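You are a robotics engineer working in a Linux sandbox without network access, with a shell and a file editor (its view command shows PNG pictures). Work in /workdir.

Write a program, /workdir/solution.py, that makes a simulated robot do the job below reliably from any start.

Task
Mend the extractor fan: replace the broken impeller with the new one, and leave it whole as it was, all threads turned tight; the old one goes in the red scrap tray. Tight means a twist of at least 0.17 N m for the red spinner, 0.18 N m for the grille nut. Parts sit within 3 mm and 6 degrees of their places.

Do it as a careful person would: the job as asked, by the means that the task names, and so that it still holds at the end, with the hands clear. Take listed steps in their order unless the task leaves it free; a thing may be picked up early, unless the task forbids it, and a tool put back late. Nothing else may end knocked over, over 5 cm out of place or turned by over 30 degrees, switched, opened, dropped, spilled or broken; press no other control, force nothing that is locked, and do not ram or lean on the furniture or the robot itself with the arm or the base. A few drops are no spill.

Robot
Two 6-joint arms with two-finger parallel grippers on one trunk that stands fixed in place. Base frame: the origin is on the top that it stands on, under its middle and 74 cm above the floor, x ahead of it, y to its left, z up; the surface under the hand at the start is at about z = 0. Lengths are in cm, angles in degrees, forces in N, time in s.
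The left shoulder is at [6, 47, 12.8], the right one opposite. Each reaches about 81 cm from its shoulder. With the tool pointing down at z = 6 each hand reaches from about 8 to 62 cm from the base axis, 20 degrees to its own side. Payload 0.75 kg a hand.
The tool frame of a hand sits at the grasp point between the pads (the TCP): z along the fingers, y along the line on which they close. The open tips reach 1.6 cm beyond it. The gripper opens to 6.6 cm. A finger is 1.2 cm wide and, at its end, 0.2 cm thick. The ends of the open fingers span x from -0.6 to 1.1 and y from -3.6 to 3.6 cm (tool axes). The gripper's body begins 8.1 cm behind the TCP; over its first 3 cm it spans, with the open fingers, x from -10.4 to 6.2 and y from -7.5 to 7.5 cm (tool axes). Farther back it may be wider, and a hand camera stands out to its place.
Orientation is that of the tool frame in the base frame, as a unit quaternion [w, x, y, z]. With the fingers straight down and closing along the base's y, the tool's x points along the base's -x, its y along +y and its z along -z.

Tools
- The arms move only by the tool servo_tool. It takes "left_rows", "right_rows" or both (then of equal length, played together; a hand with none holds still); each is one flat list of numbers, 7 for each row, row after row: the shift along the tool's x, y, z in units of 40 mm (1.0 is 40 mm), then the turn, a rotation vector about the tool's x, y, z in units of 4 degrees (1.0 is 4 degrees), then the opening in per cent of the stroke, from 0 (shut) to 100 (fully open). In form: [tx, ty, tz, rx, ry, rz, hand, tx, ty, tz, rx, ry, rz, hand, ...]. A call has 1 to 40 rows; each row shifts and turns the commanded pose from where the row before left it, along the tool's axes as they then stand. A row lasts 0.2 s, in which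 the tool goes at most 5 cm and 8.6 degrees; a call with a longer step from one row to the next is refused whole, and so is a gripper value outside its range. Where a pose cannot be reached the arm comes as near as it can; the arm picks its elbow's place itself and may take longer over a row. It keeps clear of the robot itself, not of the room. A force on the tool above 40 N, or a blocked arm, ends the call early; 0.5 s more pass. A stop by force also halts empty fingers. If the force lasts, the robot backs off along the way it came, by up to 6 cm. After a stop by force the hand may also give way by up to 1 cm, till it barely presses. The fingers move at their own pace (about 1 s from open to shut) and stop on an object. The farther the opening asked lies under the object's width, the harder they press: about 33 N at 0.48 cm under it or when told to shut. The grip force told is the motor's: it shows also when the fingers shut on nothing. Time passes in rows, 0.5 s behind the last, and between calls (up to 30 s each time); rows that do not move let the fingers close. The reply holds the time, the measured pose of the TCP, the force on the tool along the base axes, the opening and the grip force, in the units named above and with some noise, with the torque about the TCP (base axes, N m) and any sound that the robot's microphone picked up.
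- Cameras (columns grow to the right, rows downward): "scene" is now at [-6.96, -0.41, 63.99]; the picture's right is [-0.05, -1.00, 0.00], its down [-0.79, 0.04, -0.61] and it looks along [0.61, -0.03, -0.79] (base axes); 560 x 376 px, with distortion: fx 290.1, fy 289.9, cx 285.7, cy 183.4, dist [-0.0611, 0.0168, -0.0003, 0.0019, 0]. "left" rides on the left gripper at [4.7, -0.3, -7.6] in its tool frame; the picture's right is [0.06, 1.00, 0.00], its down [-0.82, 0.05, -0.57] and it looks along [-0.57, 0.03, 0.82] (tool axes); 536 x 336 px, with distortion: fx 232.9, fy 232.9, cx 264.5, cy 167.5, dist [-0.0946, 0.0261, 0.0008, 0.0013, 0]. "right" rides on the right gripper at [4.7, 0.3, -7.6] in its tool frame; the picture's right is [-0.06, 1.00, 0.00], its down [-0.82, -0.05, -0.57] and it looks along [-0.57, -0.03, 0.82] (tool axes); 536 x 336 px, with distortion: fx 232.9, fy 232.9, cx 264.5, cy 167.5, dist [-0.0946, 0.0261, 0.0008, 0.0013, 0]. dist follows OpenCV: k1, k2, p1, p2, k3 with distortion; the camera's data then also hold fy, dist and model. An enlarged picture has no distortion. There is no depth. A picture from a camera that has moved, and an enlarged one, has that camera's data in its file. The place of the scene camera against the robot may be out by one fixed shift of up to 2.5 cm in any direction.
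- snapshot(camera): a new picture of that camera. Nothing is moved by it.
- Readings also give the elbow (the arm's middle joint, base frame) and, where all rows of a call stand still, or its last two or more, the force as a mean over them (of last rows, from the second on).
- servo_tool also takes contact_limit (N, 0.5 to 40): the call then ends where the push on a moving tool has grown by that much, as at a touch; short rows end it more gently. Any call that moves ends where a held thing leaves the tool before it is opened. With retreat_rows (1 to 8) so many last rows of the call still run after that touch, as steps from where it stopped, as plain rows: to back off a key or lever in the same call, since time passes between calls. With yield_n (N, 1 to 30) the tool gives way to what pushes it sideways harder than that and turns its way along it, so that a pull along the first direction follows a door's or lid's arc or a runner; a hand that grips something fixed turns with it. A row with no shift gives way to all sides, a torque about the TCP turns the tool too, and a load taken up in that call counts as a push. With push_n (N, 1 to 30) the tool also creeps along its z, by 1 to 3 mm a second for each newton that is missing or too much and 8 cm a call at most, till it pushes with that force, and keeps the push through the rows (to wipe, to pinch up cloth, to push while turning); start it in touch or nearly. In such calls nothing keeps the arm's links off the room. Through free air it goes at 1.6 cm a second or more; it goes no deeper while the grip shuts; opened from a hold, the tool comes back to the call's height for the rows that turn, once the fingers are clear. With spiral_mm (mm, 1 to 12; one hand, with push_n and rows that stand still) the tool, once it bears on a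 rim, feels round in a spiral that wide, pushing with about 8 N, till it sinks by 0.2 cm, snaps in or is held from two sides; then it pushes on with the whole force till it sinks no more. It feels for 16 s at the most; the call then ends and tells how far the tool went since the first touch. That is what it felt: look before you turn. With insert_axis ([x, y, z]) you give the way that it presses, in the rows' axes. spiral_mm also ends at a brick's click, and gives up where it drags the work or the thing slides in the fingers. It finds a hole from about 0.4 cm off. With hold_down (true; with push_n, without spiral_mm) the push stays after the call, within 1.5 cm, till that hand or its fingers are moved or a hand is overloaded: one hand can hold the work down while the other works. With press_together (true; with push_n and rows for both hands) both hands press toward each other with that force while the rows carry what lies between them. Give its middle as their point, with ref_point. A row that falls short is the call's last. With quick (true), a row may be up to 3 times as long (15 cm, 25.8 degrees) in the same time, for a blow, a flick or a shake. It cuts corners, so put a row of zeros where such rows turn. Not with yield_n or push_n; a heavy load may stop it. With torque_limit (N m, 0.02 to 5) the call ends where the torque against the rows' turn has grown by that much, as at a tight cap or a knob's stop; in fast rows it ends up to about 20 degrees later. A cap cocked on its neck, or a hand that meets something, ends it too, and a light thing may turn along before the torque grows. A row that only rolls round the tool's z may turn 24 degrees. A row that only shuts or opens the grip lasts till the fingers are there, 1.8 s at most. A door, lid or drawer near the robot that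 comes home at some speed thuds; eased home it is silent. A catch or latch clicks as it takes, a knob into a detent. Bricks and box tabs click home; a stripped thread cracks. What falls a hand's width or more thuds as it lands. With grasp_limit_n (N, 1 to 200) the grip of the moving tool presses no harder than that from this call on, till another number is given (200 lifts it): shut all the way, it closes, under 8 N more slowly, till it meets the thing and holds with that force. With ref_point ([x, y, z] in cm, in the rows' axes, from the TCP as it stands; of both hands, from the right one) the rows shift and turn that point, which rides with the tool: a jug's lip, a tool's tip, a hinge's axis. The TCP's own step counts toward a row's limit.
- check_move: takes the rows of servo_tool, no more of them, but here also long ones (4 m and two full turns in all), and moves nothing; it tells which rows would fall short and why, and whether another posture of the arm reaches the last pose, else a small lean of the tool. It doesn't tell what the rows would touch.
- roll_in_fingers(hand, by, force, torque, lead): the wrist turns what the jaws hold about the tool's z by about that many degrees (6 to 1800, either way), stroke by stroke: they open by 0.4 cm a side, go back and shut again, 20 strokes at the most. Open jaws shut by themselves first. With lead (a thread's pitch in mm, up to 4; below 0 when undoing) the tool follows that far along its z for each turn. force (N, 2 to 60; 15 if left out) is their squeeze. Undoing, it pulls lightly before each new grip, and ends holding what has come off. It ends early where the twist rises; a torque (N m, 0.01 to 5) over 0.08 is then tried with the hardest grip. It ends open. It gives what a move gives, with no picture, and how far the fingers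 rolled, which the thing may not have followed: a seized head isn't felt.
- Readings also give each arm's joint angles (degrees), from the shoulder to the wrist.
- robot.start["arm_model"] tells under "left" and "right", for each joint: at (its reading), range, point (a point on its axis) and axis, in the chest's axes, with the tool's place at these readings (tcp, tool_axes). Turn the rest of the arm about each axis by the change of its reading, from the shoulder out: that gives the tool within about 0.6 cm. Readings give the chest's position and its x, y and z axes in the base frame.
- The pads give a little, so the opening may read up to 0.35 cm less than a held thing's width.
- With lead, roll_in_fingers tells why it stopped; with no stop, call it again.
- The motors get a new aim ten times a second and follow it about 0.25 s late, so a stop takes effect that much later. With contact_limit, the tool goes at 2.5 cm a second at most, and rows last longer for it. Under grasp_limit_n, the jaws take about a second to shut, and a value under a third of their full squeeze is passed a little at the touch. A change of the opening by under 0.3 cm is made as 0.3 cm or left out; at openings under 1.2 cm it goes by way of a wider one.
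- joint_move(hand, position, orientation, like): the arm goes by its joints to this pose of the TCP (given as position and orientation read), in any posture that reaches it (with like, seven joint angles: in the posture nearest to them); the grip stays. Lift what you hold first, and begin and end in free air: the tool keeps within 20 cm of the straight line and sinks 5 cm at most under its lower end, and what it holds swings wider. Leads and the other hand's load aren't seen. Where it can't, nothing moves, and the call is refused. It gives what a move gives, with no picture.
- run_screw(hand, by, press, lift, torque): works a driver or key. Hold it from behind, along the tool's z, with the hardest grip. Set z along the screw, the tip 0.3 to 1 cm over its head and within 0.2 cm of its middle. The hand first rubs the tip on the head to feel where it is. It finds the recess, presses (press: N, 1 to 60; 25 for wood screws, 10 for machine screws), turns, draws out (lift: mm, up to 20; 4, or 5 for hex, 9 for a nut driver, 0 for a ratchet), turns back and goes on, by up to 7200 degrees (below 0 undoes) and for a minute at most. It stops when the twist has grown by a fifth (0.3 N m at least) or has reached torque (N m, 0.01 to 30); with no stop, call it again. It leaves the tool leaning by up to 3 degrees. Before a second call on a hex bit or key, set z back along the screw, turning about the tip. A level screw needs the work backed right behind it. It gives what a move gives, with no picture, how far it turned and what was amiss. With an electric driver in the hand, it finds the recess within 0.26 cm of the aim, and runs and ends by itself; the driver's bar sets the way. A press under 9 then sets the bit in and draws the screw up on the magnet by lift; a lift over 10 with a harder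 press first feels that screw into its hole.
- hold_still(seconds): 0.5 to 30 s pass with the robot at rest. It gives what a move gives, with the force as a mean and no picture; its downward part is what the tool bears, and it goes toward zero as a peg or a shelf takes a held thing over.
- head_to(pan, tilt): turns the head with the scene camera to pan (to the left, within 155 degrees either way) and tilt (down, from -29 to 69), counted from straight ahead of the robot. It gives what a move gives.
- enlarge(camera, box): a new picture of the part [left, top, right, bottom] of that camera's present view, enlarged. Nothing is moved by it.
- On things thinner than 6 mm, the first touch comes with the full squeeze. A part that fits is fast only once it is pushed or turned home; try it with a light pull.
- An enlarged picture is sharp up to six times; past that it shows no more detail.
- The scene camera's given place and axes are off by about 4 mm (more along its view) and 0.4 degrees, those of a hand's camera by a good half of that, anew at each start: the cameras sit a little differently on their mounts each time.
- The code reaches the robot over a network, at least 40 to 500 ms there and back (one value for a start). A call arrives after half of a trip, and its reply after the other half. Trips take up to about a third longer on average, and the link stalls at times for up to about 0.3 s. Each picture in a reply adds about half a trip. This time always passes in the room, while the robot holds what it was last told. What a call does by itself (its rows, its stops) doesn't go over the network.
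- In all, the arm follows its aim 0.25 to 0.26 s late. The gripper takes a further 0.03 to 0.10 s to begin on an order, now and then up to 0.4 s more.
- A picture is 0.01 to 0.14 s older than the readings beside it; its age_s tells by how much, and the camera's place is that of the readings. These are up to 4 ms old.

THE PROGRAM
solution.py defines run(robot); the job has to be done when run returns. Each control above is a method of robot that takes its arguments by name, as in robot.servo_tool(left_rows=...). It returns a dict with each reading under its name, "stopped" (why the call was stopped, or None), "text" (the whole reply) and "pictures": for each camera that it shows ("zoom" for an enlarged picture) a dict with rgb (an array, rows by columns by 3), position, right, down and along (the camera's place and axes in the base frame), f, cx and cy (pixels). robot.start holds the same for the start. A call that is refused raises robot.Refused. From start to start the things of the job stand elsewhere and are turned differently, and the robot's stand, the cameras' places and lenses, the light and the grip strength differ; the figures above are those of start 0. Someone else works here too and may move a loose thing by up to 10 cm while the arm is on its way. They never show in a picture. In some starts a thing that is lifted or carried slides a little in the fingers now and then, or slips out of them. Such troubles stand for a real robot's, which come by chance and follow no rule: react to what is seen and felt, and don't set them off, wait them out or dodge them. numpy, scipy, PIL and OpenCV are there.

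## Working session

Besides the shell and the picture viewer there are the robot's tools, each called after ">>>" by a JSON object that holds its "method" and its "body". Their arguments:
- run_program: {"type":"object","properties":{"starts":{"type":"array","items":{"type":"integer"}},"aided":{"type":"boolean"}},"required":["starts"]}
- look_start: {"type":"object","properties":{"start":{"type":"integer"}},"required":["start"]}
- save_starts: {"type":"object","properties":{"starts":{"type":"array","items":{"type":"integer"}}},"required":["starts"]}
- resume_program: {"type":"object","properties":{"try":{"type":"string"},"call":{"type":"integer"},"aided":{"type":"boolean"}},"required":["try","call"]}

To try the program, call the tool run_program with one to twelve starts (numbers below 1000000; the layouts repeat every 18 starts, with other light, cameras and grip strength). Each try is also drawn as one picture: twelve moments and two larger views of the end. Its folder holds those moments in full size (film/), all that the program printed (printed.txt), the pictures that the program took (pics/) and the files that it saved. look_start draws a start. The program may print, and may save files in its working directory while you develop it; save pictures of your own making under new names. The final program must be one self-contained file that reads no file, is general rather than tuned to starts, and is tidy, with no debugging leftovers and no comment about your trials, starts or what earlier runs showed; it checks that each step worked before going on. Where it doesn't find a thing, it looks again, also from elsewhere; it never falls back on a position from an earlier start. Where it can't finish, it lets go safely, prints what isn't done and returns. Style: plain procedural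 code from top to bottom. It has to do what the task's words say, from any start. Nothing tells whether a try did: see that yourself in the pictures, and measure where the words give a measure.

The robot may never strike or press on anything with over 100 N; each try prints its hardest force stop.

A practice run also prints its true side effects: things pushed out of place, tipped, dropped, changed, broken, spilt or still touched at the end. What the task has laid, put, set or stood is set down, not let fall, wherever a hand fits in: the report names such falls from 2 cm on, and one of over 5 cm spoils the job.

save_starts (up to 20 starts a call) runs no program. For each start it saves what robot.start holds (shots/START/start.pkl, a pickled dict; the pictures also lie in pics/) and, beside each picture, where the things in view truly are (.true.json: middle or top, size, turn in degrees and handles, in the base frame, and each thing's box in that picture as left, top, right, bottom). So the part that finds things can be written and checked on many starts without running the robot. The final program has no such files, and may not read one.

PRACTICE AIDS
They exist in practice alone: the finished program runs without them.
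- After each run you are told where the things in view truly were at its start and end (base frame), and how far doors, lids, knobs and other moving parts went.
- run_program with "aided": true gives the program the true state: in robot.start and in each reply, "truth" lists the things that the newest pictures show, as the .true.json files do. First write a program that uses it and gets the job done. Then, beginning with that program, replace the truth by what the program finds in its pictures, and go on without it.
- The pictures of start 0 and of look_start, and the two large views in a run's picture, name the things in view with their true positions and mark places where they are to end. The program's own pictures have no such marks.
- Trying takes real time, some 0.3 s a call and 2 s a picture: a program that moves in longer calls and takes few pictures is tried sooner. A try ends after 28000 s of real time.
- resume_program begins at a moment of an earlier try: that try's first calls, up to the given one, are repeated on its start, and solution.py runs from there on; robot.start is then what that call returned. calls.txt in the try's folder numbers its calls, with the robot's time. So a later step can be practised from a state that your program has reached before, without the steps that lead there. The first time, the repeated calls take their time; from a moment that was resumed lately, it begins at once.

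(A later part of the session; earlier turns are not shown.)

```bash
cd /workdir; ls -R runs/002_start0; head -c 3500 runs/002_start0/printed.txt; cat runs/002_start0/calls.txt | cut -c1-200; python3 -c "
from PIL import Image
import glob
fs=sorted(glob.glob('runs/002_start0/pics/*zoom*.png'))
print(fs)
W=Image.new('RGB',(560*3,376*3))
for i,f in enumerate(fs): W.paste(Image.open(f),((i%3)*560,(i//3)*376))
W.save('tmp/z.png')
"
```

```text
runs/002_start0:
calls.txt
film
film.png
pics
printed.txt
solution.py

runs/002_start0/film:
00_0s.png
01_0s.png
02_0s.png
03_4s.png
04_4s.png
05_4s.png
06_4s.png
07_4s.png
08_4s.png
09_7s.png
10_7s.png
11_7s.png

runs/002_start0/pics:
000_left.json
000_left.png
000_right.json
000_right.png
000_scene.json
000_scene.png
003_scene.json
003_scene.png
004_zoom.json
004_zoom.png
005_zoom.json
005_zoom.png
006_zoom.json
006_zoom.png
007_zoom.json
007_zoom.png
008_zoom.json
008_zoom.png
009_zoom.json
009_zoom.png
010_zoom.json
010_zoom.png
011_zoom.json
011_zoom.png
['Refused', 'start']
clock: 2.4
left_position: [30.09, 35.69, 30.02]
left_orientation: [0.001, -0.003, 1.0, -0.005]
left_wrist_force: [4.4, -2.6, 2.1]
left_moment: [-0.02, -0.11, 0.09]
left_finger_gap: 6.59
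left_gripper_force: 0.0
left_joint angles: [24.8, -16.4, 0.0, 93.4, 0.6, 102.7, 25.1]
left_elbow: [3.49, 48.1, 43.3]
right_position: [30.2, -18.36, 25.52]
right_orientation: [-0.007, -0.003, 1.0, -0.007]
right_wrist_force: [0.0, 0.0, 0.2]
right_moment: [0.02, -0.05, -0.04]
right_finger_gap: 6.59
right_gripper_force: 0.0
right_joint angles: [49.8, 4.0, 0.0, 79.9, 0.1, 97.3, 49.4]
right_elbow: [11.21, -40.89, 42.29]
left joints allow a turn about the tool's z of: [200.0, -150.0]
chest position: [0.0, 0.0, 12.81]
chest axes: [[1.0, 0.0, 0.0], [0.0, 1.0, 0.0], [0.0, 0.0, 1.0]]
head pan, tilt: [-2.6, 52.6]
dict_keys(['stopped', 'text', 'clock', 'left_position', 'left_orientation', 'left_wrist_force', 'left_moment', 'left_finger_gap', 'left_gripper_force', 'left_joint angles', 'left_elbow', 'right_position', 'right_orientation', 'right_wrist_force', 'right_moment', 'right_finger_gap', 'right_gripper_force', 'right_joint angles', 'right_elbow', "left joints allow a turn about the tool's z of", 'chest position', 'chest axes', 'head pan, tilt', 'truth', 'pictures']) dict_keys([])
clock: 4.2
left_position: [30.05, 35.7, 30.0]
left_orientation: [0.0, -0.002, 1.0, -0.005]
left_wrist_force: [3.5, -2.7, 1.8]
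left_moment: [-0.01, -0.06, 0.09]
left_finger_gap: 6.59
left_gripper_force: 0.1
left_joint angles: [24.7, -16.4, 0.0, 93.5, 0.6, 102.7, 25.0]
left_elbow: [3.49, 48.2, 43.3]
right_position: [30.16, -29.85, 30.03]
right_orientation: [-0.001, 0.001, 1.0, 0.0]
right_wrist_force: [3.1, 3.0, 2.2]
right_moment: [0.02, -0.08, -0.08]
right_finger_gap: 6.59
right_gripper_force: 0.1
right_joint angles: [35.3, -10.5, 0.0, 87.7, 0.1, 102.9, 35.4]
right_elbow: [6.31, -46.79, 43.4]
right joints allow a turn about the tool's z of: [140.0, -210.0]
chest position: [0.0, 0.0, 12.81]
chest axes: [[1.0, 0.0, 0.0], [0.0, 1.0, 0.0], [0.0, 0.0, 1.0]]
head pan, tilt: [-2.6, 52.6]
taken
dict_keys(['stopped', 'text', 'taken', 'truth', 'pictures'])
{'position': array([-6.96, -0.41, 63.99]), 'right': array([-0.0454, -0.999 ,  0.    ]), 'down': array([-0.7934,  0.0361, -0.6076]), 'along': array([ 0.607 , -0.0276, -0.7943]), 'f': 800.5, 'cx': 411.0, 'cy': 406.9, 'age_s': 0.118, 'rgb': (375, 560, 3)}
{'position': array([-6.96, -0.41, 63.99]), 'right': array([-0.0454, -0.999 ,  0.    ]), 'down': array([-0.7934,  0.0361, -0.6076]), 'along': array([ 0.607 , -0.0276, -0.7943]), 'f': 1600.9, 'cx': 777.5, 'cy': 755.1, 'age_s': 0.108, 'rgb': (375, 560, 3)}
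{'position': array([-6.96, -0.41, 63.99]), 'right': array([-0.0454, -0.999 ,  0.    ]), 'down': array([-0.7934,  0.0361, -0.6076]), 'along': array([ 0.607 , -0.0276, -0.7943]), 'f': 1630.1, 'cx': 313.5, 'cy': 761.1, 'age_s': 0.119, 'rgb': (375, 560, 3)}
{'position': array([-6.96, -0.41, 63.99]), 'right': array([-0.0454, -0.999 ,  0.    ]), 'down': array([-0.7934,  0.0361, -0.6076]), 'along': array([ 0.607 , -0.0276, -0.7943]), 'f': 1778.5, 'cx': 796.9, 'cy': 457.6, 'age_s': 0.115, 'rgb': (375, 560, 3)}
{'position': array([-6.96, -0.41, 63.99]), 'right': array([-0.0454, -0.999 ,  0.    ]), 'down': array([-0.7934,  0.0361, -0.6076]), 'along': array([ 0.607 , -0.0276, -0.7943]), 'f': 1794.9, 'cx': 315.8, 'cy': 457.7, 'age_s': 0.102, 'rgb': (375, 560, 3)}
{'position': array([-6.96, -0.41, 63.99]), 'right': array([-0.0454, -0.999 ,  01 2.4 s servo_tool
2 4.2 s servo_tool
3 4.4 s snapshot
4 4.7 s enlarge
5 4.9 s enlarge
6 5.2 s enlarge
7 5.6 s enlarge
8 5.9 s enlarge
9 6.2 s enlarge
10 6.5 s enlarge
11 7.0 s enlarge
['runs/002_start0/pics/004_zoom.png', 'runs/002_start0/pics/005_zoom.png', 'runs/002_start0/pics/006_zoom.png', 'runs/002_start0/pics/007_zoom.png', 'runs/002_start0/pics/008_zoom.png', 'runs/002_start0/pics/009_zoom.png', 'runs/002_start0/pics/010_zoom.png', 'runs/002_start0/pics/011_zoom.png']
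```

View /workdir/tmp/z.png

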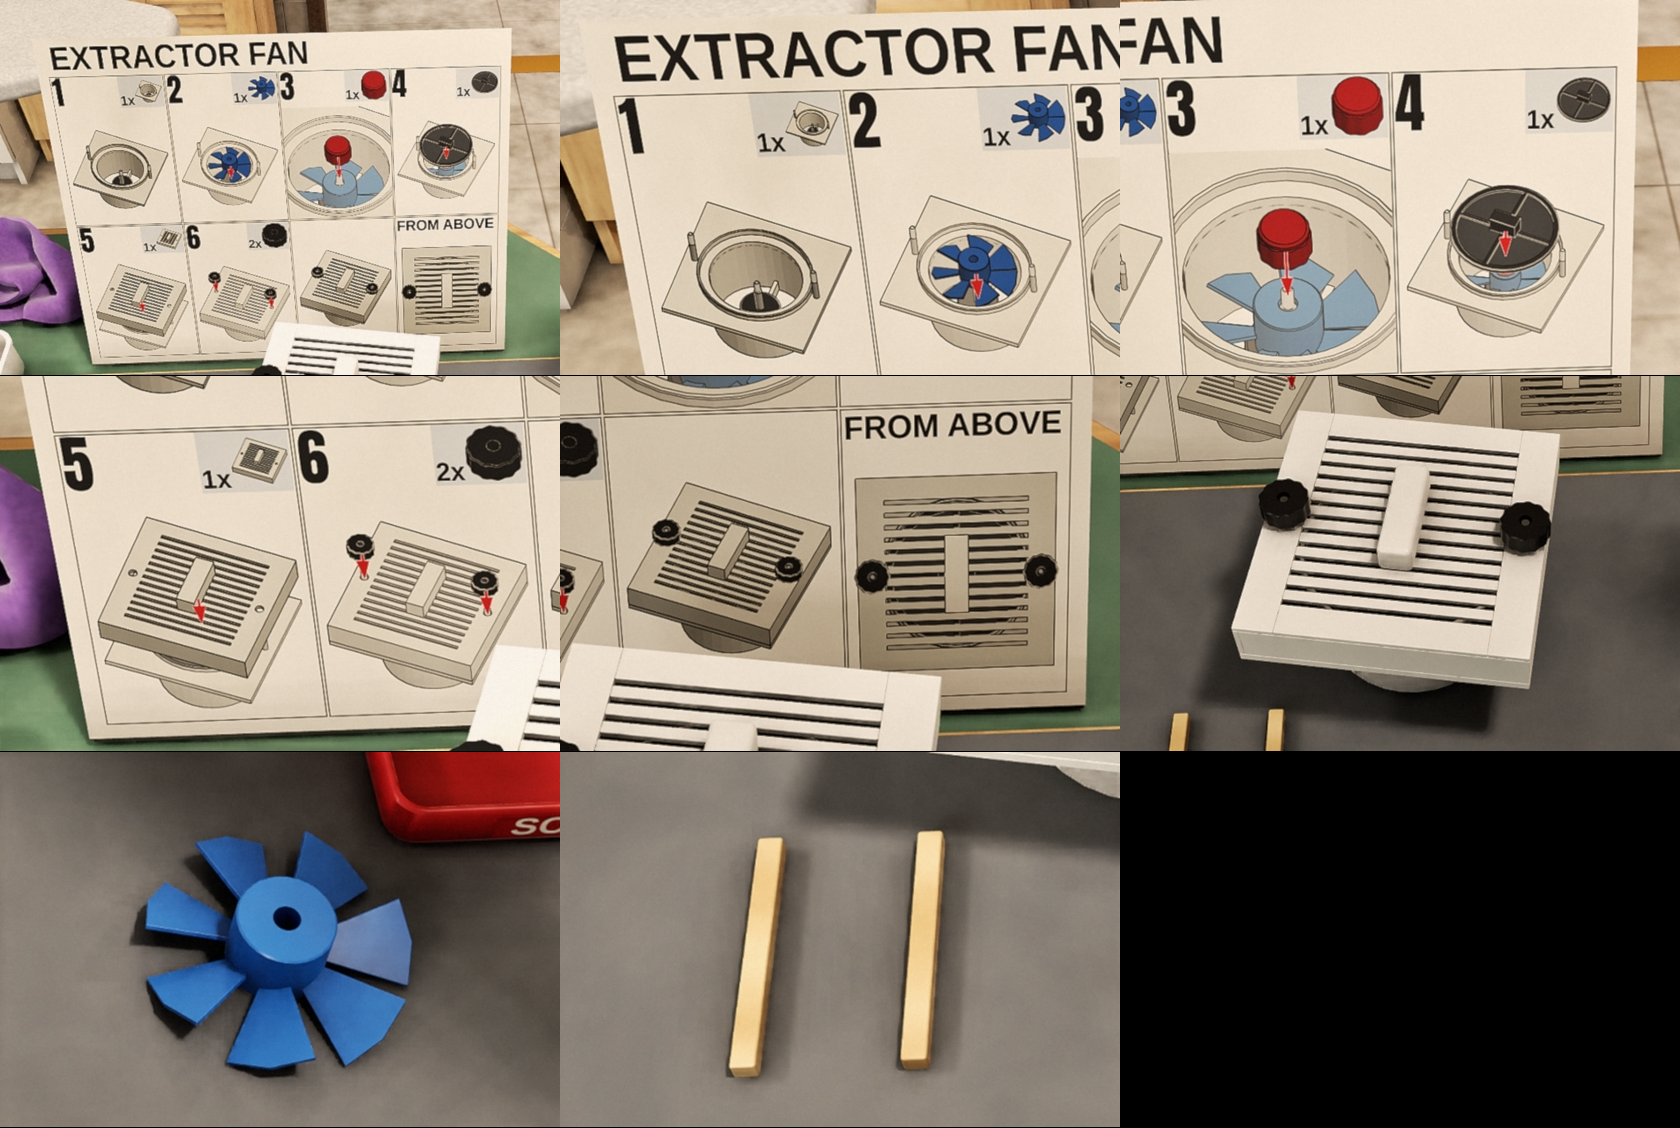

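```bash
cd /workdir; python3 -c "
import json,pickle,numpy as np
for i in range(18):
    t=json.load(open(f'shots/{i}/pics/000_scene.true.json'))['things']
    d={o['name']:o for o in t if 'centre' in o}
    f=d['extractor fan housing']; n=d['new impeller']; tr=d['red scrap tray']; b=d['grey work board']; l=d['leaflet']
    L=lambda c,s:round(float(np.hypot(c[0]-6,c[1]-47*s)),1)
    print(i,'fan',f['centre'][:2],f['yaw'],'L',L(f['centre'],1),'R',L(f['centre'],-1),'| new',n['centre'][:2],'L',L(n['centre'],1),'| tray',tr['centre'][:2],'| board',b['centre'][:2],b['yaw'],'leaf',l['centre'][:2])
for i in (0,1,2,5):
    s=pickle.load(open(f'shots/{i}/start.pkl','rb'))
    for c,p in s['pictures'].items(): print(i,c,p['f'],p['cx'],p['cy'],p['dist'],p['rgb'].shape)
"
cat > solution.py <<'EOF'
import numpy as np, pickle, time
from scipy.spatial.transform import Rotation as Rot
from PIL import Image

def pose(r, h):
    q = r[h + '_orientation']
    return np.array(r[h + '_position'], float), Rot.from_quat([q[1], q[2], q[3], q[0]]).as_matrix()

def rows_to(p0, R0, p1, R1, g, step=3.0, turn=6.0):
    rv = Rot.from_matrix(R0.T @ R1).as_rotvec()
    n = int(max(1, np.ceil(np.linalg.norm(p1 - p0) / step), np.ceil(np.degrees(np.linalg.norm(rv)) / turn)))
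    out = []
    R = R0
    for i in range(n):
        d = R.T @ (p1 - p0) / n
        out += list(d / 4) + list(np.degrees(rv) / n / 4) + [g]
        R = R @ Rot.from_rotvec(rv / n).as_matrix()
    return [float(v) for v in out]

DOWN = np.diag([-1.0, 1, -1])
def Rz(a): return Rot.from_euler('z', a, degrees=True).as_matrix()
def Ry(a): return Rot.from_euler('y', a, degrees=True).as_matrix()
def run(robot):
    r = robot.start
    T = {o['name']: o for o in r['truth'] if 'centre' in o} if isinstance(r['truth'], list) else None
    print(type(r['truth']), str(r['truth'])[:300])
    c = np.array(T['extractor fan housing']['centre']); yaw = T['extractor fan housing']['yaw'] + 90
    log = []
    p, R = pose(r, 'right')
    r = robot.servo_tool(right_rows=rows_to(p, R, np.array([25., -30, 25]), DOWN, 100))
    cp, cR = pose(r, 'left')
    for (dx, dy, z, a, t, g) in [(0, 0, 25, 0, 0, 100), (-5, 0, 22, 0, 0, 100), (-5, 0, 17, 0, 0, 100), (0, 0, 15, 0, 0, 100), (0, 0, 22, 0, 25, 100), (0, 6.4, 14, 0, 0, 60), (0, 6.4, 14, -60, 0, 60),(0, 6.4, 14, 60, 0, 60), (0, -6.4, 14, 0, 0, 60), (0, 0, 22, 0, 0, 0)]:
        p1 = c + Rz(yaw) @ np.array([dx, dy, 0]); p1[2] = z
        R1 = Rz(yaw + a) @ Ry(t) @ DOWN
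        r = robot.servo_tool(left_rows=rows_to(cp, cR, p1, R1, g) + [0, 0, 0, 0, 0, 0, g] * 3)
        cp, cR = p1, R1
        p, R = pose(r, 'left')
        print(np.round(p - p1, 2), np.round(np.degrees(Rot.from_matrix(R @ R1.T).as_rotvec()), 2), r['left_joint angles'], r['left_wrist_force'], r['left_finger_gap'], r['stopped'])
        s = robot.snapshot(camera='left')
        log.append((dict(r), dict(s)))
    s = robot.enlarge(camera='left', box=[200, 100, 330, 200])
    log.append((dict(r), dict(s)))
    pickle.dump(log, open('log.pkl', 'wb'))
EOF
```

```text
0 fan [35.6, 2.5] -100.0 L 53.4 R 57.7 | new [28.0, -17.9] L 68.5 | tray [38.5, -28.8] | board [32.5, -1.8] -90.0 leaf [57.5, 7.5]
1 fan [31.0, 0.3] -75.0 L 53.0 R 53.5 | new [22.1, -14.7] L 63.8 | tray [32.5, -25.8] | board [26.8, 1.3] -91.0 leaf [52.5, 12.5]
2 fan [33.9, 12.1] -123.0 L 44.7 R 65.4 | new [34.8, -11.7] L 65.4 | tray [35.2, -30.3] | board [30.4, -3.1] -92.0 leaf [57.4, 7.1]
3 fan [27.8, 15.5] -52.0 L 38.3 R 66.2 | new [25.0, -12.3] L 62.3 | tray [30.8, -27.4] | board [25.2, -0.3] -91.0 leaf [52.5, 12.5]
4 fan [35.6, 6.5] -131.0 L 50.2 R 61.1 | new [33.4, -15.5] L 68.2 | tray [38.5, -28.8] | board [32.5, -1.8] -90.0 leaf [57.5, 7.5]
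5 fan [29.9, 16.2] -84.0 L 39.0 R 67.6 | new [31.0, -6.2] L 58.8 | tray [33.5, -23.8] | board [27.5, 3.2] -90.0 leaf [52.5, 12.5]
6 fan [29.4, 8.7] -127.0 L 44.9 R 60.4 | new [33.4, -10.2] L 63.4 | tray [33.5, -23.8] | board [27.5, 3.2] -90.0 leaf [52.5, 12.5]
7 fan [26.4, 9.6] -116.0 L 42.6 R 60.2 | new [34.4, -10.3] L 64.0 | tray [33.5, -23.8] | board [27.5, 3.2] -90.0 leaf [52.5, 12.5]
8 fan [31.1, 4.9] -78.0 L 49.0 R 57.7 | new [23.0, -12.9] L 62.3 | tray [33.5, -23.8] | board [27.5, 3.2] -90.0 leaf [52.5, 12.5]
9 fan [20.4, 3.3] -132.0 L 46.0 R 52.3 | new [23.0, -12.9] L 62.3 | tray [33.5, -23.8] | board [27.5, 3.2] -90.0 leaf [52.5, 12.5]
10 fan [28.8, 8.1] -79.0 L 45.1 R 59.6 | new [33.1, -9.9] L 63.0 | tray [33.5, -23.8] | board [27.5, 3.2] -90.0 leaf [52.5, 12.5]
11 fan [29.7, 4.9] -70.0 L 48.3 R 57.1 | new [23.0, -12.9] L 62.3 | tray [33.5, -23.8] | board [27.5, 3.2] -90.0 leaf [53.2, 12.4]
12 fan [36.7, 2.7] -82.0 L 53.9 R 58.4 | new [27.2, -14.8] L 65.3 | tray [38.5, -33.8] | board [32.5, -6.8] -90.0 leaf [57.5, 2.5]
13 fan [21.5, 3.1] -46.0 L 46.6 R 52.4 | new [21.8, -13.8] L 62.8 | tray [32.2, -24.8] | board [26.4, 2.3] -90.0 leaf [53.1, 11.9]
14 fan [22.5, 0.6] -74.0 L 49.2 R 50.4 | new [21.5, -15.0] L 63.9 | tray [31.9, -26.0] | board [26.1, 1.1] -90.0 leaf [52.5, 12.5]
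15 fan [22.2, 6.5] -110.0 L 43.6 R 55.9 | new [22.5, -13.4] L 62.6 | tray [33.1, -24.2] | board [26.8, 2.7] -89.0 leaf [52.5, 12.5]
16 fan [30.1, 17.7] -103.0 L 37.9 R 69.0 | new [20.3, -7.7] L 56.5 | tray [33.5, -23.8] | board [27.5, 3.2] -90.0 leaf [52.5, 12.5]
17 fan [29.1, 11.6] -72.0 L 42.3 R 63.0 | new [27.7, -6.6] L 57.8 | tray [30.6, -24.5] | board [25.6, 2.7] -92.0 leaf [52.5, 12.5]
0 scene 290.1 285.7 183.4 [-0.0611  0.0168 -0.0003  0.0019  0.    ] (376, 560, 3)
0 right 232.9 264.5 167.5 [-0.0946  0.0261  0.0008  0.0013  0.    ] (336, 536, 3)
0 left 232.9 264.5 167.5 [-0.0946  0.0261  0.0008  0.0013  0.    ] (336, 536, 3)
1 scene 281.1 285.7 183.4 [-0.0611  0.0168 -0.0003  0.0019  0.    ] (376, 560, 3)
1 right 232.9 264.5 167.5 [-0.0946  0.0261  0.0008  0.0013  0.    ] (336, 536, 3)
1 left 232.9 264.5 167.5 [-0.0946  0.0261  0.0008  0.0013  0.    ] (336, 536, 3)
2 scene 237.0 285.7 183.4 [-0.0611  0.0168 -0.0003  0.0019  0.    ] (376, 560, 3)
2 right 232.9 264.5 167.5 [-0.0946  0.0261  0.0008  0.0013  0.    ] (336, 536, 3)
2 left 232.9 264.5 167.5 [-0.0946  0.0261  0.0008  0.0013  0.    ] (336, 536, 3)
5 scene 308.0 285.7 183.4 [-0.0611  0.0168 -0.0003  0.0019  0.    ] (376, 560, 3)
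5 right 232.9 264.5 167.5 [-0.0946  0.0261  0.0008  0.0013  0.    ] (336, 536, 3)
5 left 232.9 264.5 167.5 [-0.0946  0.0261  0.0008  0.0013  0.    ] (336, 536, 3)
```

>>> {"method": "run_program", "body": {"starts": [0,5], "aided": true}}

```text
start 0: the program ran to its end; ended at 30 s after 22 calls; force stops 0; side effects: none; picture: runs/003_start0/film.png
truly, at the start (base frame, cm): extractor fan housing middle [35.6, 2.5, 5.8], turned -100.0 degrees; new impeller middle [28.0, -17.9, 2.0], turned -90.0 degrees; dust filter middle [35.6, 2.5, 8.2], turned -100.0 degrees; fan grille middle [35.6, 2.5, 9.2], turned -100.0 degrees; grille nut middle [36.7, 8.8, 10.3], turned -100.0 degrees; grille nut middle [34.5, -3.8, 10.3], turned -100.0 degrees; red scrap tray top [38.5, -28.8, 1.1], turned -90.0 degrees; red scrap tray middle [38.5, -28.8, 1.8], turned -90.0 degrees; grey work board middle [32.5, -1.8, 0.8], turned -90.0 degrees; leaflet middle [57.5, 7.5, 13.3], turned -90.0 degrees; orange t-shirt middle [38.3, 48.4, 3.8], its own corners (two of the hem, then the upper outer ends) [[32.3, 47.9, 0.5], [36.7, 48.2, 0.5], [41.5, 38.3, 0.5], [33.8, 55.9, 0.7]], the middle of its top edge [47.1, 47.3, 0.5], 21% lying open; white laundry tray middle [38.0, 47.5, 2.3], turned -90.0 degrees
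truly, at the end (base frame, cm): extractor fan housing middle [37.3, 1.0, 5.8], turned -151.0 degrees; new impeller middle [28.0, -17.9, 2.0], turned -90.0 degrees; dust filter middle [37.3, 1.0, 8.2], turned -156.0 degrees; fan grille middle [37.3, 1.0, 9.2], turned -151.0 degrees; grille nut middle [42.9, 4.1, 10.3], turned -151.0 degrees; grille nut middle [31.7, -2.1, 10.3], turned -151.0 degrees; red scrap tray top [38.5, -28.8, 1.1], turned -90.0 degrees; grey work board middle [32.5, -1.8, 0.8], turned -90.0 degrees; leaflet middle [57.5, 7.5, 13.3], turned -90.0 degrees; red scrap tray middle [38.5, -28.8, 1.8], turned -90.0 degrees
<class 'list'> [{'name': 'extractor fan housing', 'centre': [35.6, 2.5, 5.8], 'size': [15.0, 15.0, 10.1], 'yaw': -100.0, 'tilt': 0, 'foot_top_z': [0.7, 10.8]}, {'name': 'new impeller', 'centre': [28.0, -17.9, 2.0], 'size': [8.7, 8.6, 2.6], 'yaw': -90.0, 'tilt': 0, 'foot_top_z': [0.7, 3.3]}, {'name': 'dust filter',
[-0.55  2.56  0.13] [0.24 0.09 3.35] [55.3, 42.9, 0.0, 18.5, 0.0, 119.0, 48.6] [-4.3, 6.4, -2.3] 6.59 None
[-0.41  2.22 -0.68] [0.96 0.49 2.43] [59.6, 26.5, 0.0, 55.3, -0.1, 99.4, 52.1] [5.7, -9.4, 3.3] 6.59 None
[-0.41  2.19 -0.6 ] [0.95 0.38 2.43] [59.7, 25.8, 0.0, 65.9, -0.1, 89.4, 52.1] [4.4, -7.3, 1.6] 6.59 None
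[-0.73  2.57  0.13] [0.36 0.2  2.78] [55.5, 32.2, 0.0, 57.6, -0.1, 90.6, 48.3] [-5.5, 7.3, -3.9] 6.59 None
[-0.7   2.37 -2.84] [-1.16 -9.82  2.28] [51.6, 51.2, 0.0, 16.3, 12.1, 123.2, 49.6] [-4.0, 4.8, -1.6] 6.59 None
[ 0.17  1.62 -1.27] [ -3.47 -10.64   2.27] [52.5, 19.2, 0.0, 84.0, -7.0, 67.9, 46.9] [0.2, -4.2, 12.9] 4.0 None
[ 1.03  2.42 -1.51] [ -2.61 -10.92   3.6 ] [51.4, 19.4, 0.0, 84.1, -7.7, 68.0, -12.6] [-1.8, 4.3, 8.2] 3.95 None
[-0.11  1.67 -1.5 ] [ -2.85 -10.19   1.43] [52.7, 19.3, 0.0, 84.3, -6.9, 68.2, 106.2] [-4.4, 0.8, 9.1] 3.95 None
[ 4.51  4.65 -1.45] [ -1.02 -11.67   6.52] [57.9, 41.7, 0.0, 46.6, -9.7, 85.2, 54.6] [0.2, 13.6, 5.0] 3.95 None
[-0.67  2.14 -3.61] [-0.73 -9.61  2.51] [58.7, 28.1, 0.0, 58.8, -7.9, 87.7, 51.2] [5.1, -8.7, 3.0] 0.0 None

start 5: the program ran to its end; ended at 33 s after 22 calls; force stops 0; side effects: none; picture: runs/003_start5/film.png
truly, at the start (base frame, cm): extractor fan housing middle [29.9, 16.2, 5.8], turned -84.0 degrees; new impeller middle [31.0, -6.2, 2.0], turned -148.0 degrees; dust filter middle [29.9, 16.2, 8.2], turned -84.0 degrees; fan grille middle [29.9, 16.2, 9.2], turned -84.0 degrees; grille nut middle [29.2, 22.6, 10.3], turned -84.0 degrees; grille nut middle [30.5, 9.8, 10.3], turned -84.0 degrees; red scrap tray top [33.5, -23.8, 1.1], turned -90.0 degrees; grey work board middle [27.5, 3.2, 0.8], turned -90.0 degrees; leaflet middle [52.5, 12.5, 13.3], turned -90.0 degrees; red scrap tray middle [33.5, -23.8, 1.8], turned -90.0 degrees; orange t-shirt middle [33.3, 53.4, 3.8], its own corners (two of the hem, then the upper outer ends) [[27.4, 52.8, 0.5], [31.7, 53.2, 0.5], [36.5, 43.3, 0.5], [28.8, 60.9, 0.7]], the middle of its top edge [42.1, 52.3, 0.5], 21% lying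 open; white laundry tray middle [33.0, 52.5, 2.3], turned -90.0 degrees; purple towel middle [54.9, 48.8, 2.2], its own corners [[57.3, 59.2, 0.3], [50.3, 45.5, 0.3], [52.7, 34.6, 0.3], [63.5, 57.3, 0.3]], 23% lying open
truly, at the end (base frame, cm): extractor fan housing middle [29.9, 16.2, 5.8], turned -84.0 degrees; new impeller middle [31.0, -6.2, 2.0], turned -148.0 degrees; dust filter middle [29.9, 16.2, 8.2], turned -84.0 degrees; fan grille middle [29.9, 16.2, 9.2], turned -84.0 degrees; grille nut middle [29.2, 22.6, 10.3], turned -84.0 degrees; grille nut middle [30.5, 9.8, 10.3], turned -84.0 degrees; red scrap tray top [33.5, -23.8, 1.1], turned -90.0 degrees; grey work board middle [27.5, 3.2, 0.8], turned -90.0 degrees; leaflet middle [52.5, 12.5, 13.3], turned -90.0 degrees; red scrap tray middle [33.5, -23.8, 1.8], turned -90.0 degrees; orange t-shirt middle [33.3, 53.4, 3.8], its own corners (two of the hem, then the upper outer ends) [[27.4, 52.8, 0.5], [31.7, 53.2, 0.5], [36.5, 43.3, 0.5], [28.8, 60.9, 0.7]], the middle of its top edge [42.1, 52.3, 0.5], 21% lying open; white laundry tray middle [33.0, 52.5, 2.3], turned -90.0 degrees; purple towel middle [54.9, 48.8, 2.2], its own corners [[57.3, 59.2, 0.3], [50.3, 45.5, 0.3], [52.7, 34.6, 0.3], [63.5, 57.3, 0.3]], 23% lying open
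<class 'list'> [{'name': 'extractor fan housing', 'centre': [29.9, 16.2, 5.8], 'size': [15.0, 15.0, 10.1], 'yaw': -84.0, 'tilt': 0, 'foot_top_z': [0.7, 10.8]}, {'name': 'new impeller', 'centre': [31.0, -6.2, 2.0], 'size': [8.7, 8.6, 2.6], 'yaw': -148.0, 'tilt': 0, 'foot_top_z': [0.7, 3.3]}, {'name': 'dust filter',
[-0.02  0.19  0.09] [ 0.13 -0.34 -0.16] [52.2, 5.8, 0.0, 78.5, -0.3, 95.7, 58.0] [-3.7, 4.9, -3.9] 6.6 None
[ 0.25 -0.12 -0.19] [ 0.47 -0.2  -0.27] [58.8, 1.8, 0.0, 89.8, -0.4, 88.6, 64.5] [2.8, -5.4, 3.1] 6.6 None
[0.1  0.09 0.23] [-0.2  -0.58 -0.27] [58.9, 1.8, 0.0, 98.6, -0.4, 79.1, 64.6] [1.2, -2.6, 2.1] 6.6 None
[-0.42  0.43  0.05] [ 0.47 -0.2  -0.04] [52.5, 6.5, 0.0, 96.8, -0.4, 77.0, 58.4] [-3.7, 3.9, -1.8] 6.6 None
[-0.15  0.22  0.01] [ 0.15 -0.12 -0.04] [42.9, 15.5, 0.0, 74.4, 19.1, 106.2, 51.5] [-4.3, 3.3, -1.7] 6.6 None
[ 0.18  0.04 -0.22] [ 0.11  0.01 -0.04] [46.2, -1.2, 0.0, 109.0, 0.0, 72.3, 52.1] [2.8, -4.1, 0.4] 4.0 None
[ 0.15  0.02 -0.19] [ 0.1  -0.05  0.61] [46.3, -1.3, 0.0, 109.1, -0.1, 72.4, -7.1] [2.3, -1.1, -1.2] 4.0 None
[ 0.08  0.04 -0.2 ] [ 0.41 -0.    0.08] [46.5, -1.3, 0.0, 109.1, -0.3, 72.5, 112.7] [0.2, -0.4, -1.1] 4.0 None
[-0.06  0.28 -0.01] [ 0.36 -0.33  0.54] [56.6, 17.8, 0.0, 83.0, -0.5, 79.3, 63.2] [-3.8, 6.3, -1.7] 4.0 None
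[ 0.06 -0.25 -0.3 ] [ 0.58 -0.08 -0.04] [52.6, 6.6, 0.0, 83.9, -0.4, 89.9, 58.6] [3.6, -6.0, 1.5] 0.0 None
```

```bash
cd /workdir; cat > mont.py <<'EOF'
import sys, glob
from PIL import Image, ImageDraw
def mont(fs, out, cols=3, scale=1.0):
    ims=[Image.open(f).convert('RGB') for f in fs]
    w=int(max(i.width for i in ims)*scale); h=int(max(i.height for i in ims)*scale)
    W=Image.new('RGB',(w*cols,h*((len(ims)+cols-1)//cols)))
    for k,(im,f) in enumerate(zip(ims,fs)):
        im=im.resize((int(im.width*scale),int(im.height*scale)),Image.LANCZOS)
        d=ImageDraw.Draw(im); d.rectangle([0,0,90,11],fill='black'); d.text((2,0),f.split('/')[-1][:-4],fill='yellow')
        W.paste(im,((k%cols)*w,(k//cols)*h))
    W.save(out)
if __name__=='__main__':
    out=sys.argv[1]; cols=int(sys.argv[2]); scale=float(sys.argv[3])
    mont(sys.argv[4:],out,cols,scale)
EOF
ls runs/003_start5 runs/003_start5/pics | head -60 | tr '\n' ' '; python3 mont.py tmp/a.png 3 1 $(ls runs/003_start5/pics/0[0-9][0-9]_left.png | tail -n +2) runs/003_start5/pics/*zoom.png; grep -n -i -E "short|reach" runs/003_start0/printed.txt | head; python3 -c "
import pickle
L=pickle.load(open('runs/003_start0/log.pkl','rb'))
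print(L[0][0]['text']); print(L[4][0]['text'][:400]); print(L[0][1]['truth'])"
```

```text
runs/003_start5: calls.txt film film.png log.pkl pics printed.txt solution.py  runs/003_start5/pics: 000_left.json 000_left.png 000_right.json 000_right.png 000_scene.json 000_scene.png 003_left.json 003_left.png 006_left.json 006_left.png 008_left.json 008_left.png 011_left.json 011_left.png 013_left.json 013_left.png 016_left.json 016_left.png 018_left.json 018_left.png 021_left.json 021_left.png 023_left.json 023_left.png 026_left.json 026_left.png 027_zoom.json 027_zoom.png clock: 3.0
left_position: [35.05, 5.06, 25.13]
left_orientation: [-0.001, 0.058, 0.998, 0.002]
left_wrist_force: [-4.3, 6.4, -2.3]
left_moment: [-0.11, -0.02, 0.04]
left_finger_gap: 6.59
left_gripper_force: 0.0
left_joint angles: [55.3, 42.9, 0.0, 18.5, 0.0, 119.0, 48.6]
left_elbow: [20.1, 26.6, 30.71]
left hand out of reach, approached as far as the arm can: row 3 (row 3: the arm is stretched; short by 2.5 cm and 3.0 degrees)
right_position: [25.01, -29.92, 25.06]
right_orientation: [0.0, 0.001, 1.0, 0.002]
right_wrist_force: [2.3, 2.9, 2.1]
right_moment: [-0.02, 0.08, -0.02]
right_finger_gap: 6.59
right_gripper_force: 0.0
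right_joint angles: [41.8, -19.5, 0.0, 105.7, 0.1, 93.7, 41.8]
right_elbow: [2.69, -49.89, 43.1]
left joints allow a turn about the tool's z of: [220.0, -120.0]
chest position: [0.0, 0.0, 12.81]
chest axes: [[1.0, 0.0, 0.0], [0.0, 1.0, 0.0], [0.0, 0.0, 1.0]]
head pan, tilt: [-2.6, 52.6]
clock: 11.3
left_position: [34.9, 4.87, 19.16]
left_orientation: [-0.131, 0.066, 0.989, 0.012]
left_wrist_force: [-4.0, 4.8, -1.6]
left_moment: [-0.2, -0.16, 0.0]
left_finger_gap: 6.59
left_gripper_force: 0.1
left_joint angles: [51.6, 51.2, 0.0, 16.3, 12.1, 123.2, 49.6]
left_elbow: [22.8, 25.7, 27.0]
left hand out of reach, approached as far as the arm can: row 4 (row 4: the arm is stretched; shor
[{'name': 'extractor fan housing', 'centre': [35.6, 2.5, 5.8], 'size': [15.0, 15.0, 10.1], 'yaw': -100.0, 'tilt': 0, 'foot_top_z': [0.7, 10.8]}, {'name': 'new impeller', 'centre': [28.0, -17.9, 2.0], 'size': [8.7, 8.6, 2.6], 'yaw': -90.0, 'tilt': 0, 'foot_top_z': [0.7, 3.3]}, {'name': 'dust filter', 'centre': [35.6, 2.5, 8.2], 'size': [11.0, 11.0, 1.9], 'yaw': -100.0, 'tilt': 0, 'foot_top_z': [7.2, 9.1]}, {'name': 'fan grille', 'centre': [35.6, 2.5, 9.2], 'size': [15.0, 15.0, 4.0], 'yaw': -100.0, 'tilt': 0, 'foot_top_z': [7.2, 11.2]}, {'name': 'grille nut', 'centre': [36.7, 8.8, 10.3], 'size': [2.6, 2.6, 1.4], 'yaw': -100.0, 'tilt': 0, 'foot_top_z': [9.6, 11.0]}, {'name': 'grille nut', 'centre': [34.5, -3.8, 10.3], 'size': [2.6, 2.6, 1.4], 'yaw': -100.0, 'tilt': 0, 'foot_top_z': [9.6, 11.0]}, {'name': 'red scrap tray', 'top': [38.5, -28.8, 1.1], 'size': [12.4, 12.4], 'yaw': -90.0}, {'name': 'grey work board', 'centre': [32.5, -1.8, 0.8], 'size': [72.0, 28.0, 1.5], 'yaw': -90.0, 'tilt': 0, 'foot_top_z': [0.0, 1.5]}, {'name': 'leaflet', 'centre': [57.5, 7.5, 13.3], 'size': [42.0, 19.3, 26.5], 'yaw':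 -90.0, 'tilt': 0, 'foot_top_z': [0.0, 26.5]}, {'name': 'red scrap tray', 'centre': [38.5, -28.8, 1.8], 'size': [13.0, 13.0, 2.2], 'yaw': -90.0, 'tilt': 0, 'foot_top_z': [0.7, 2.9]}]
```

View /workdir/tmp/a.png

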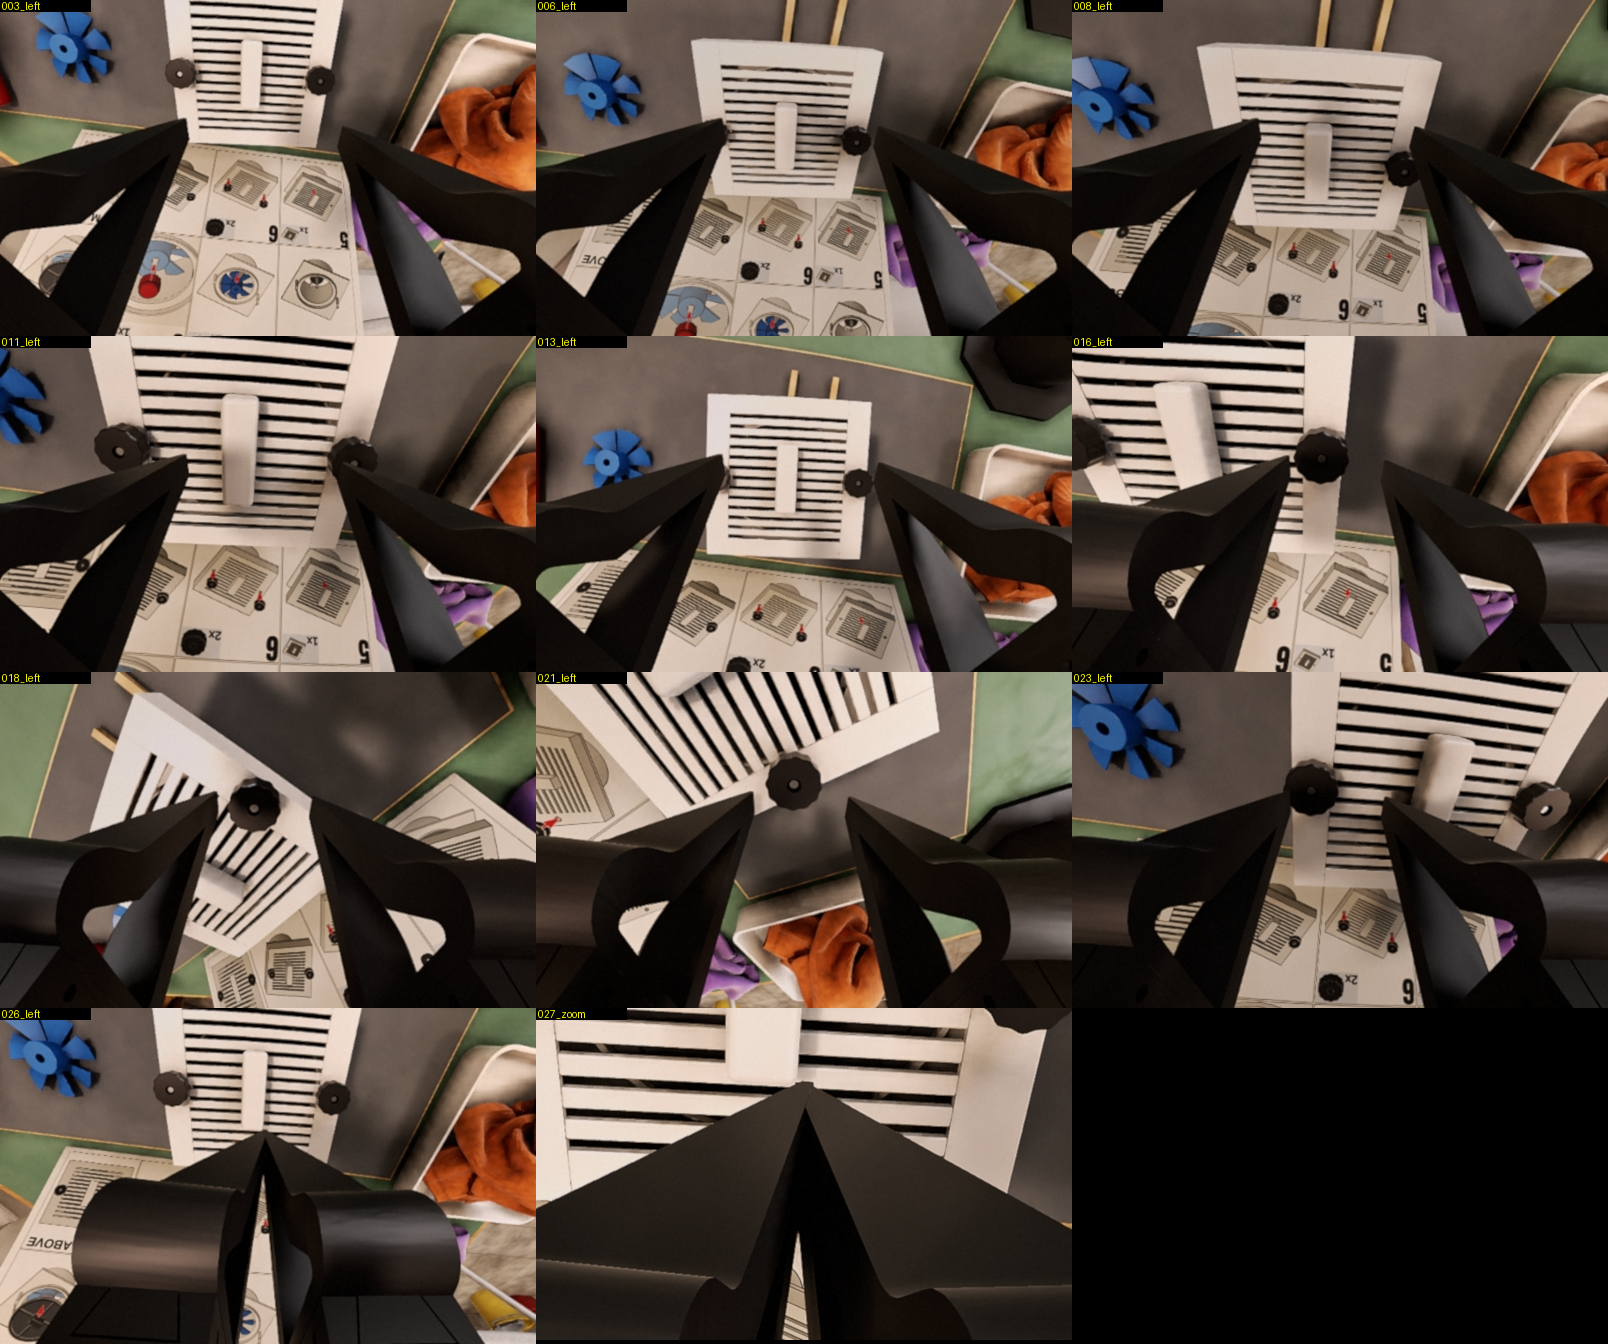

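View /workdir/runs/003_start0/film.png

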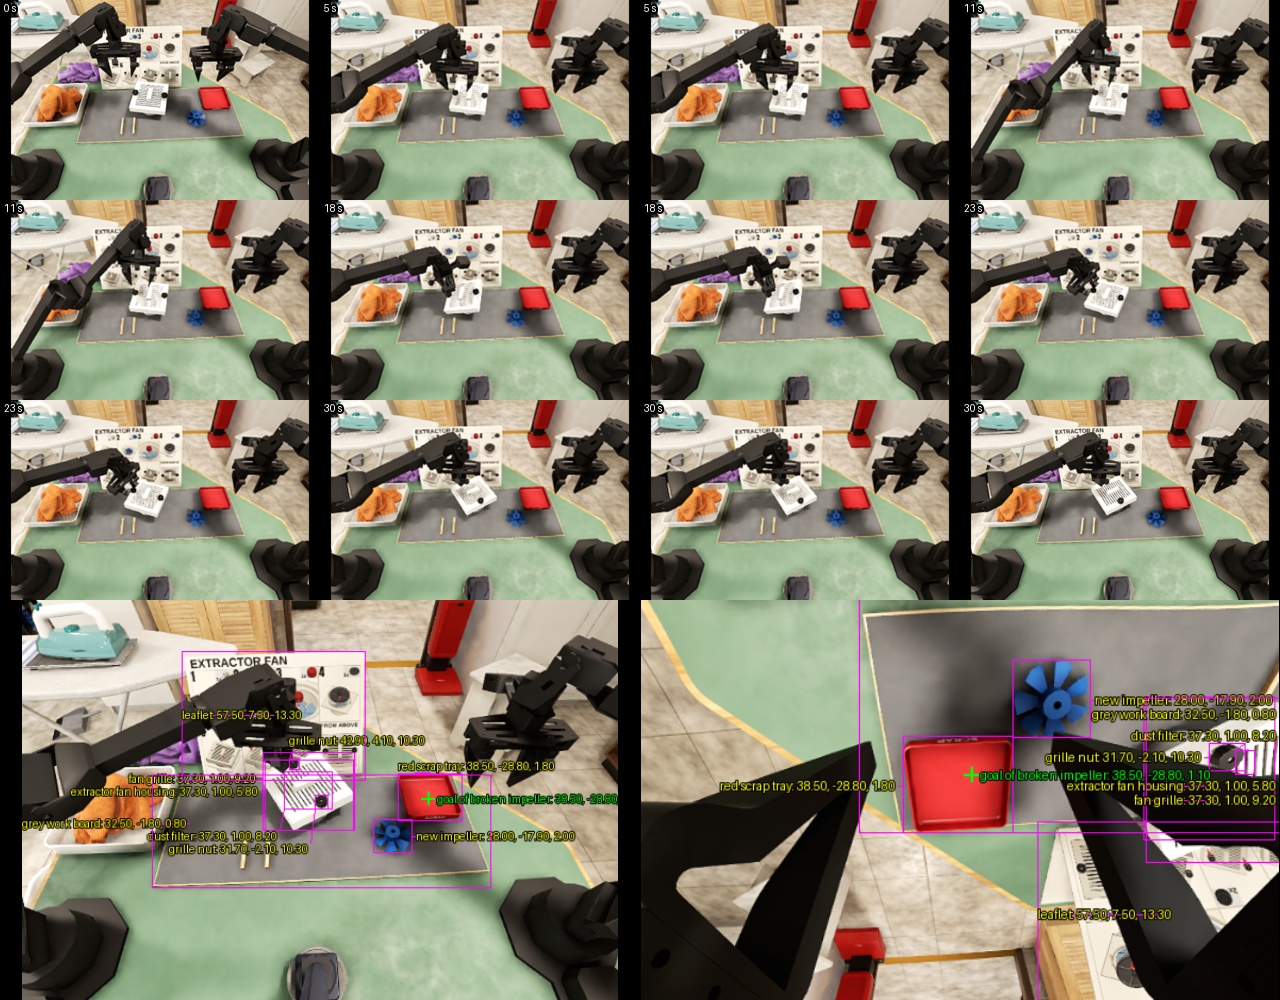

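```bash
cd /workdir
cat > geo.py <<'EOF'
import numpy as np, cv2, json
from PIL import Image
def loadcam(path):
    j=json.load(open(path[:-4]+'.json')); j['rgb']=np.array(Image.open(path).convert('RGB')); return j
def proj(cam,P):
    R=np.array([cam['right'],cam['down'],cam['along']]); q=(np.asarray(P)-np.array(cam['position']))@R.T
    x,y=q[...,0]/q[...,2],q[...,1]/q[...,2]
    if cam.get('dist') is not None:
        k1,k2,p1,p2,k3=cam['dist']; r2=x*x+y*y; s=1+k1*r2+k2*r2*r2
        x,y=x*s+2*p1*x*y+p2*(r2+2*x*x),y*s+p1*(r2+2*y*y)+2*p2*x*y
    return np.stack([cam['f']*x+cam['cx'],cam.get('fy',cam['f'])*y+cam['cy']],-1)
def rect(cam,c,yaw,z,half,res):
    u=np.arange(-half,half,res)+res/2
    X,Y=np.meshgrid(-u,-u,indexing='ij'); a=np.radians(yaw)
    P=np.stack([c[0]+np.cos(a)*X-np.sin(a)*Y,c[1]+np.sin(a)*X+np.cos(a)*Y,np.full_like(X,z)],-1)
    uv=proj(cam,P).astype(np.float32)
    return cv2.remap(cam['rgb'],uv[...,0],uv[...,1],cv2.INTER_CUBIC)
EOF
python3 -c "
from geo import *
c=loadcam('runs/002_start0/pics/009_zoom.png')
a=rect(c,[35.6,2.5],-10,9.6,10,0.025)
c=loadcam('runs/003_start5/pics/013_left.png')
b=rect(c,[29.9,16.2],6,9.6,10,0.025)
Image.fromarray(np.hstack([a,b])).save('tmp/a.png')
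"
```

```text
(no output)
```

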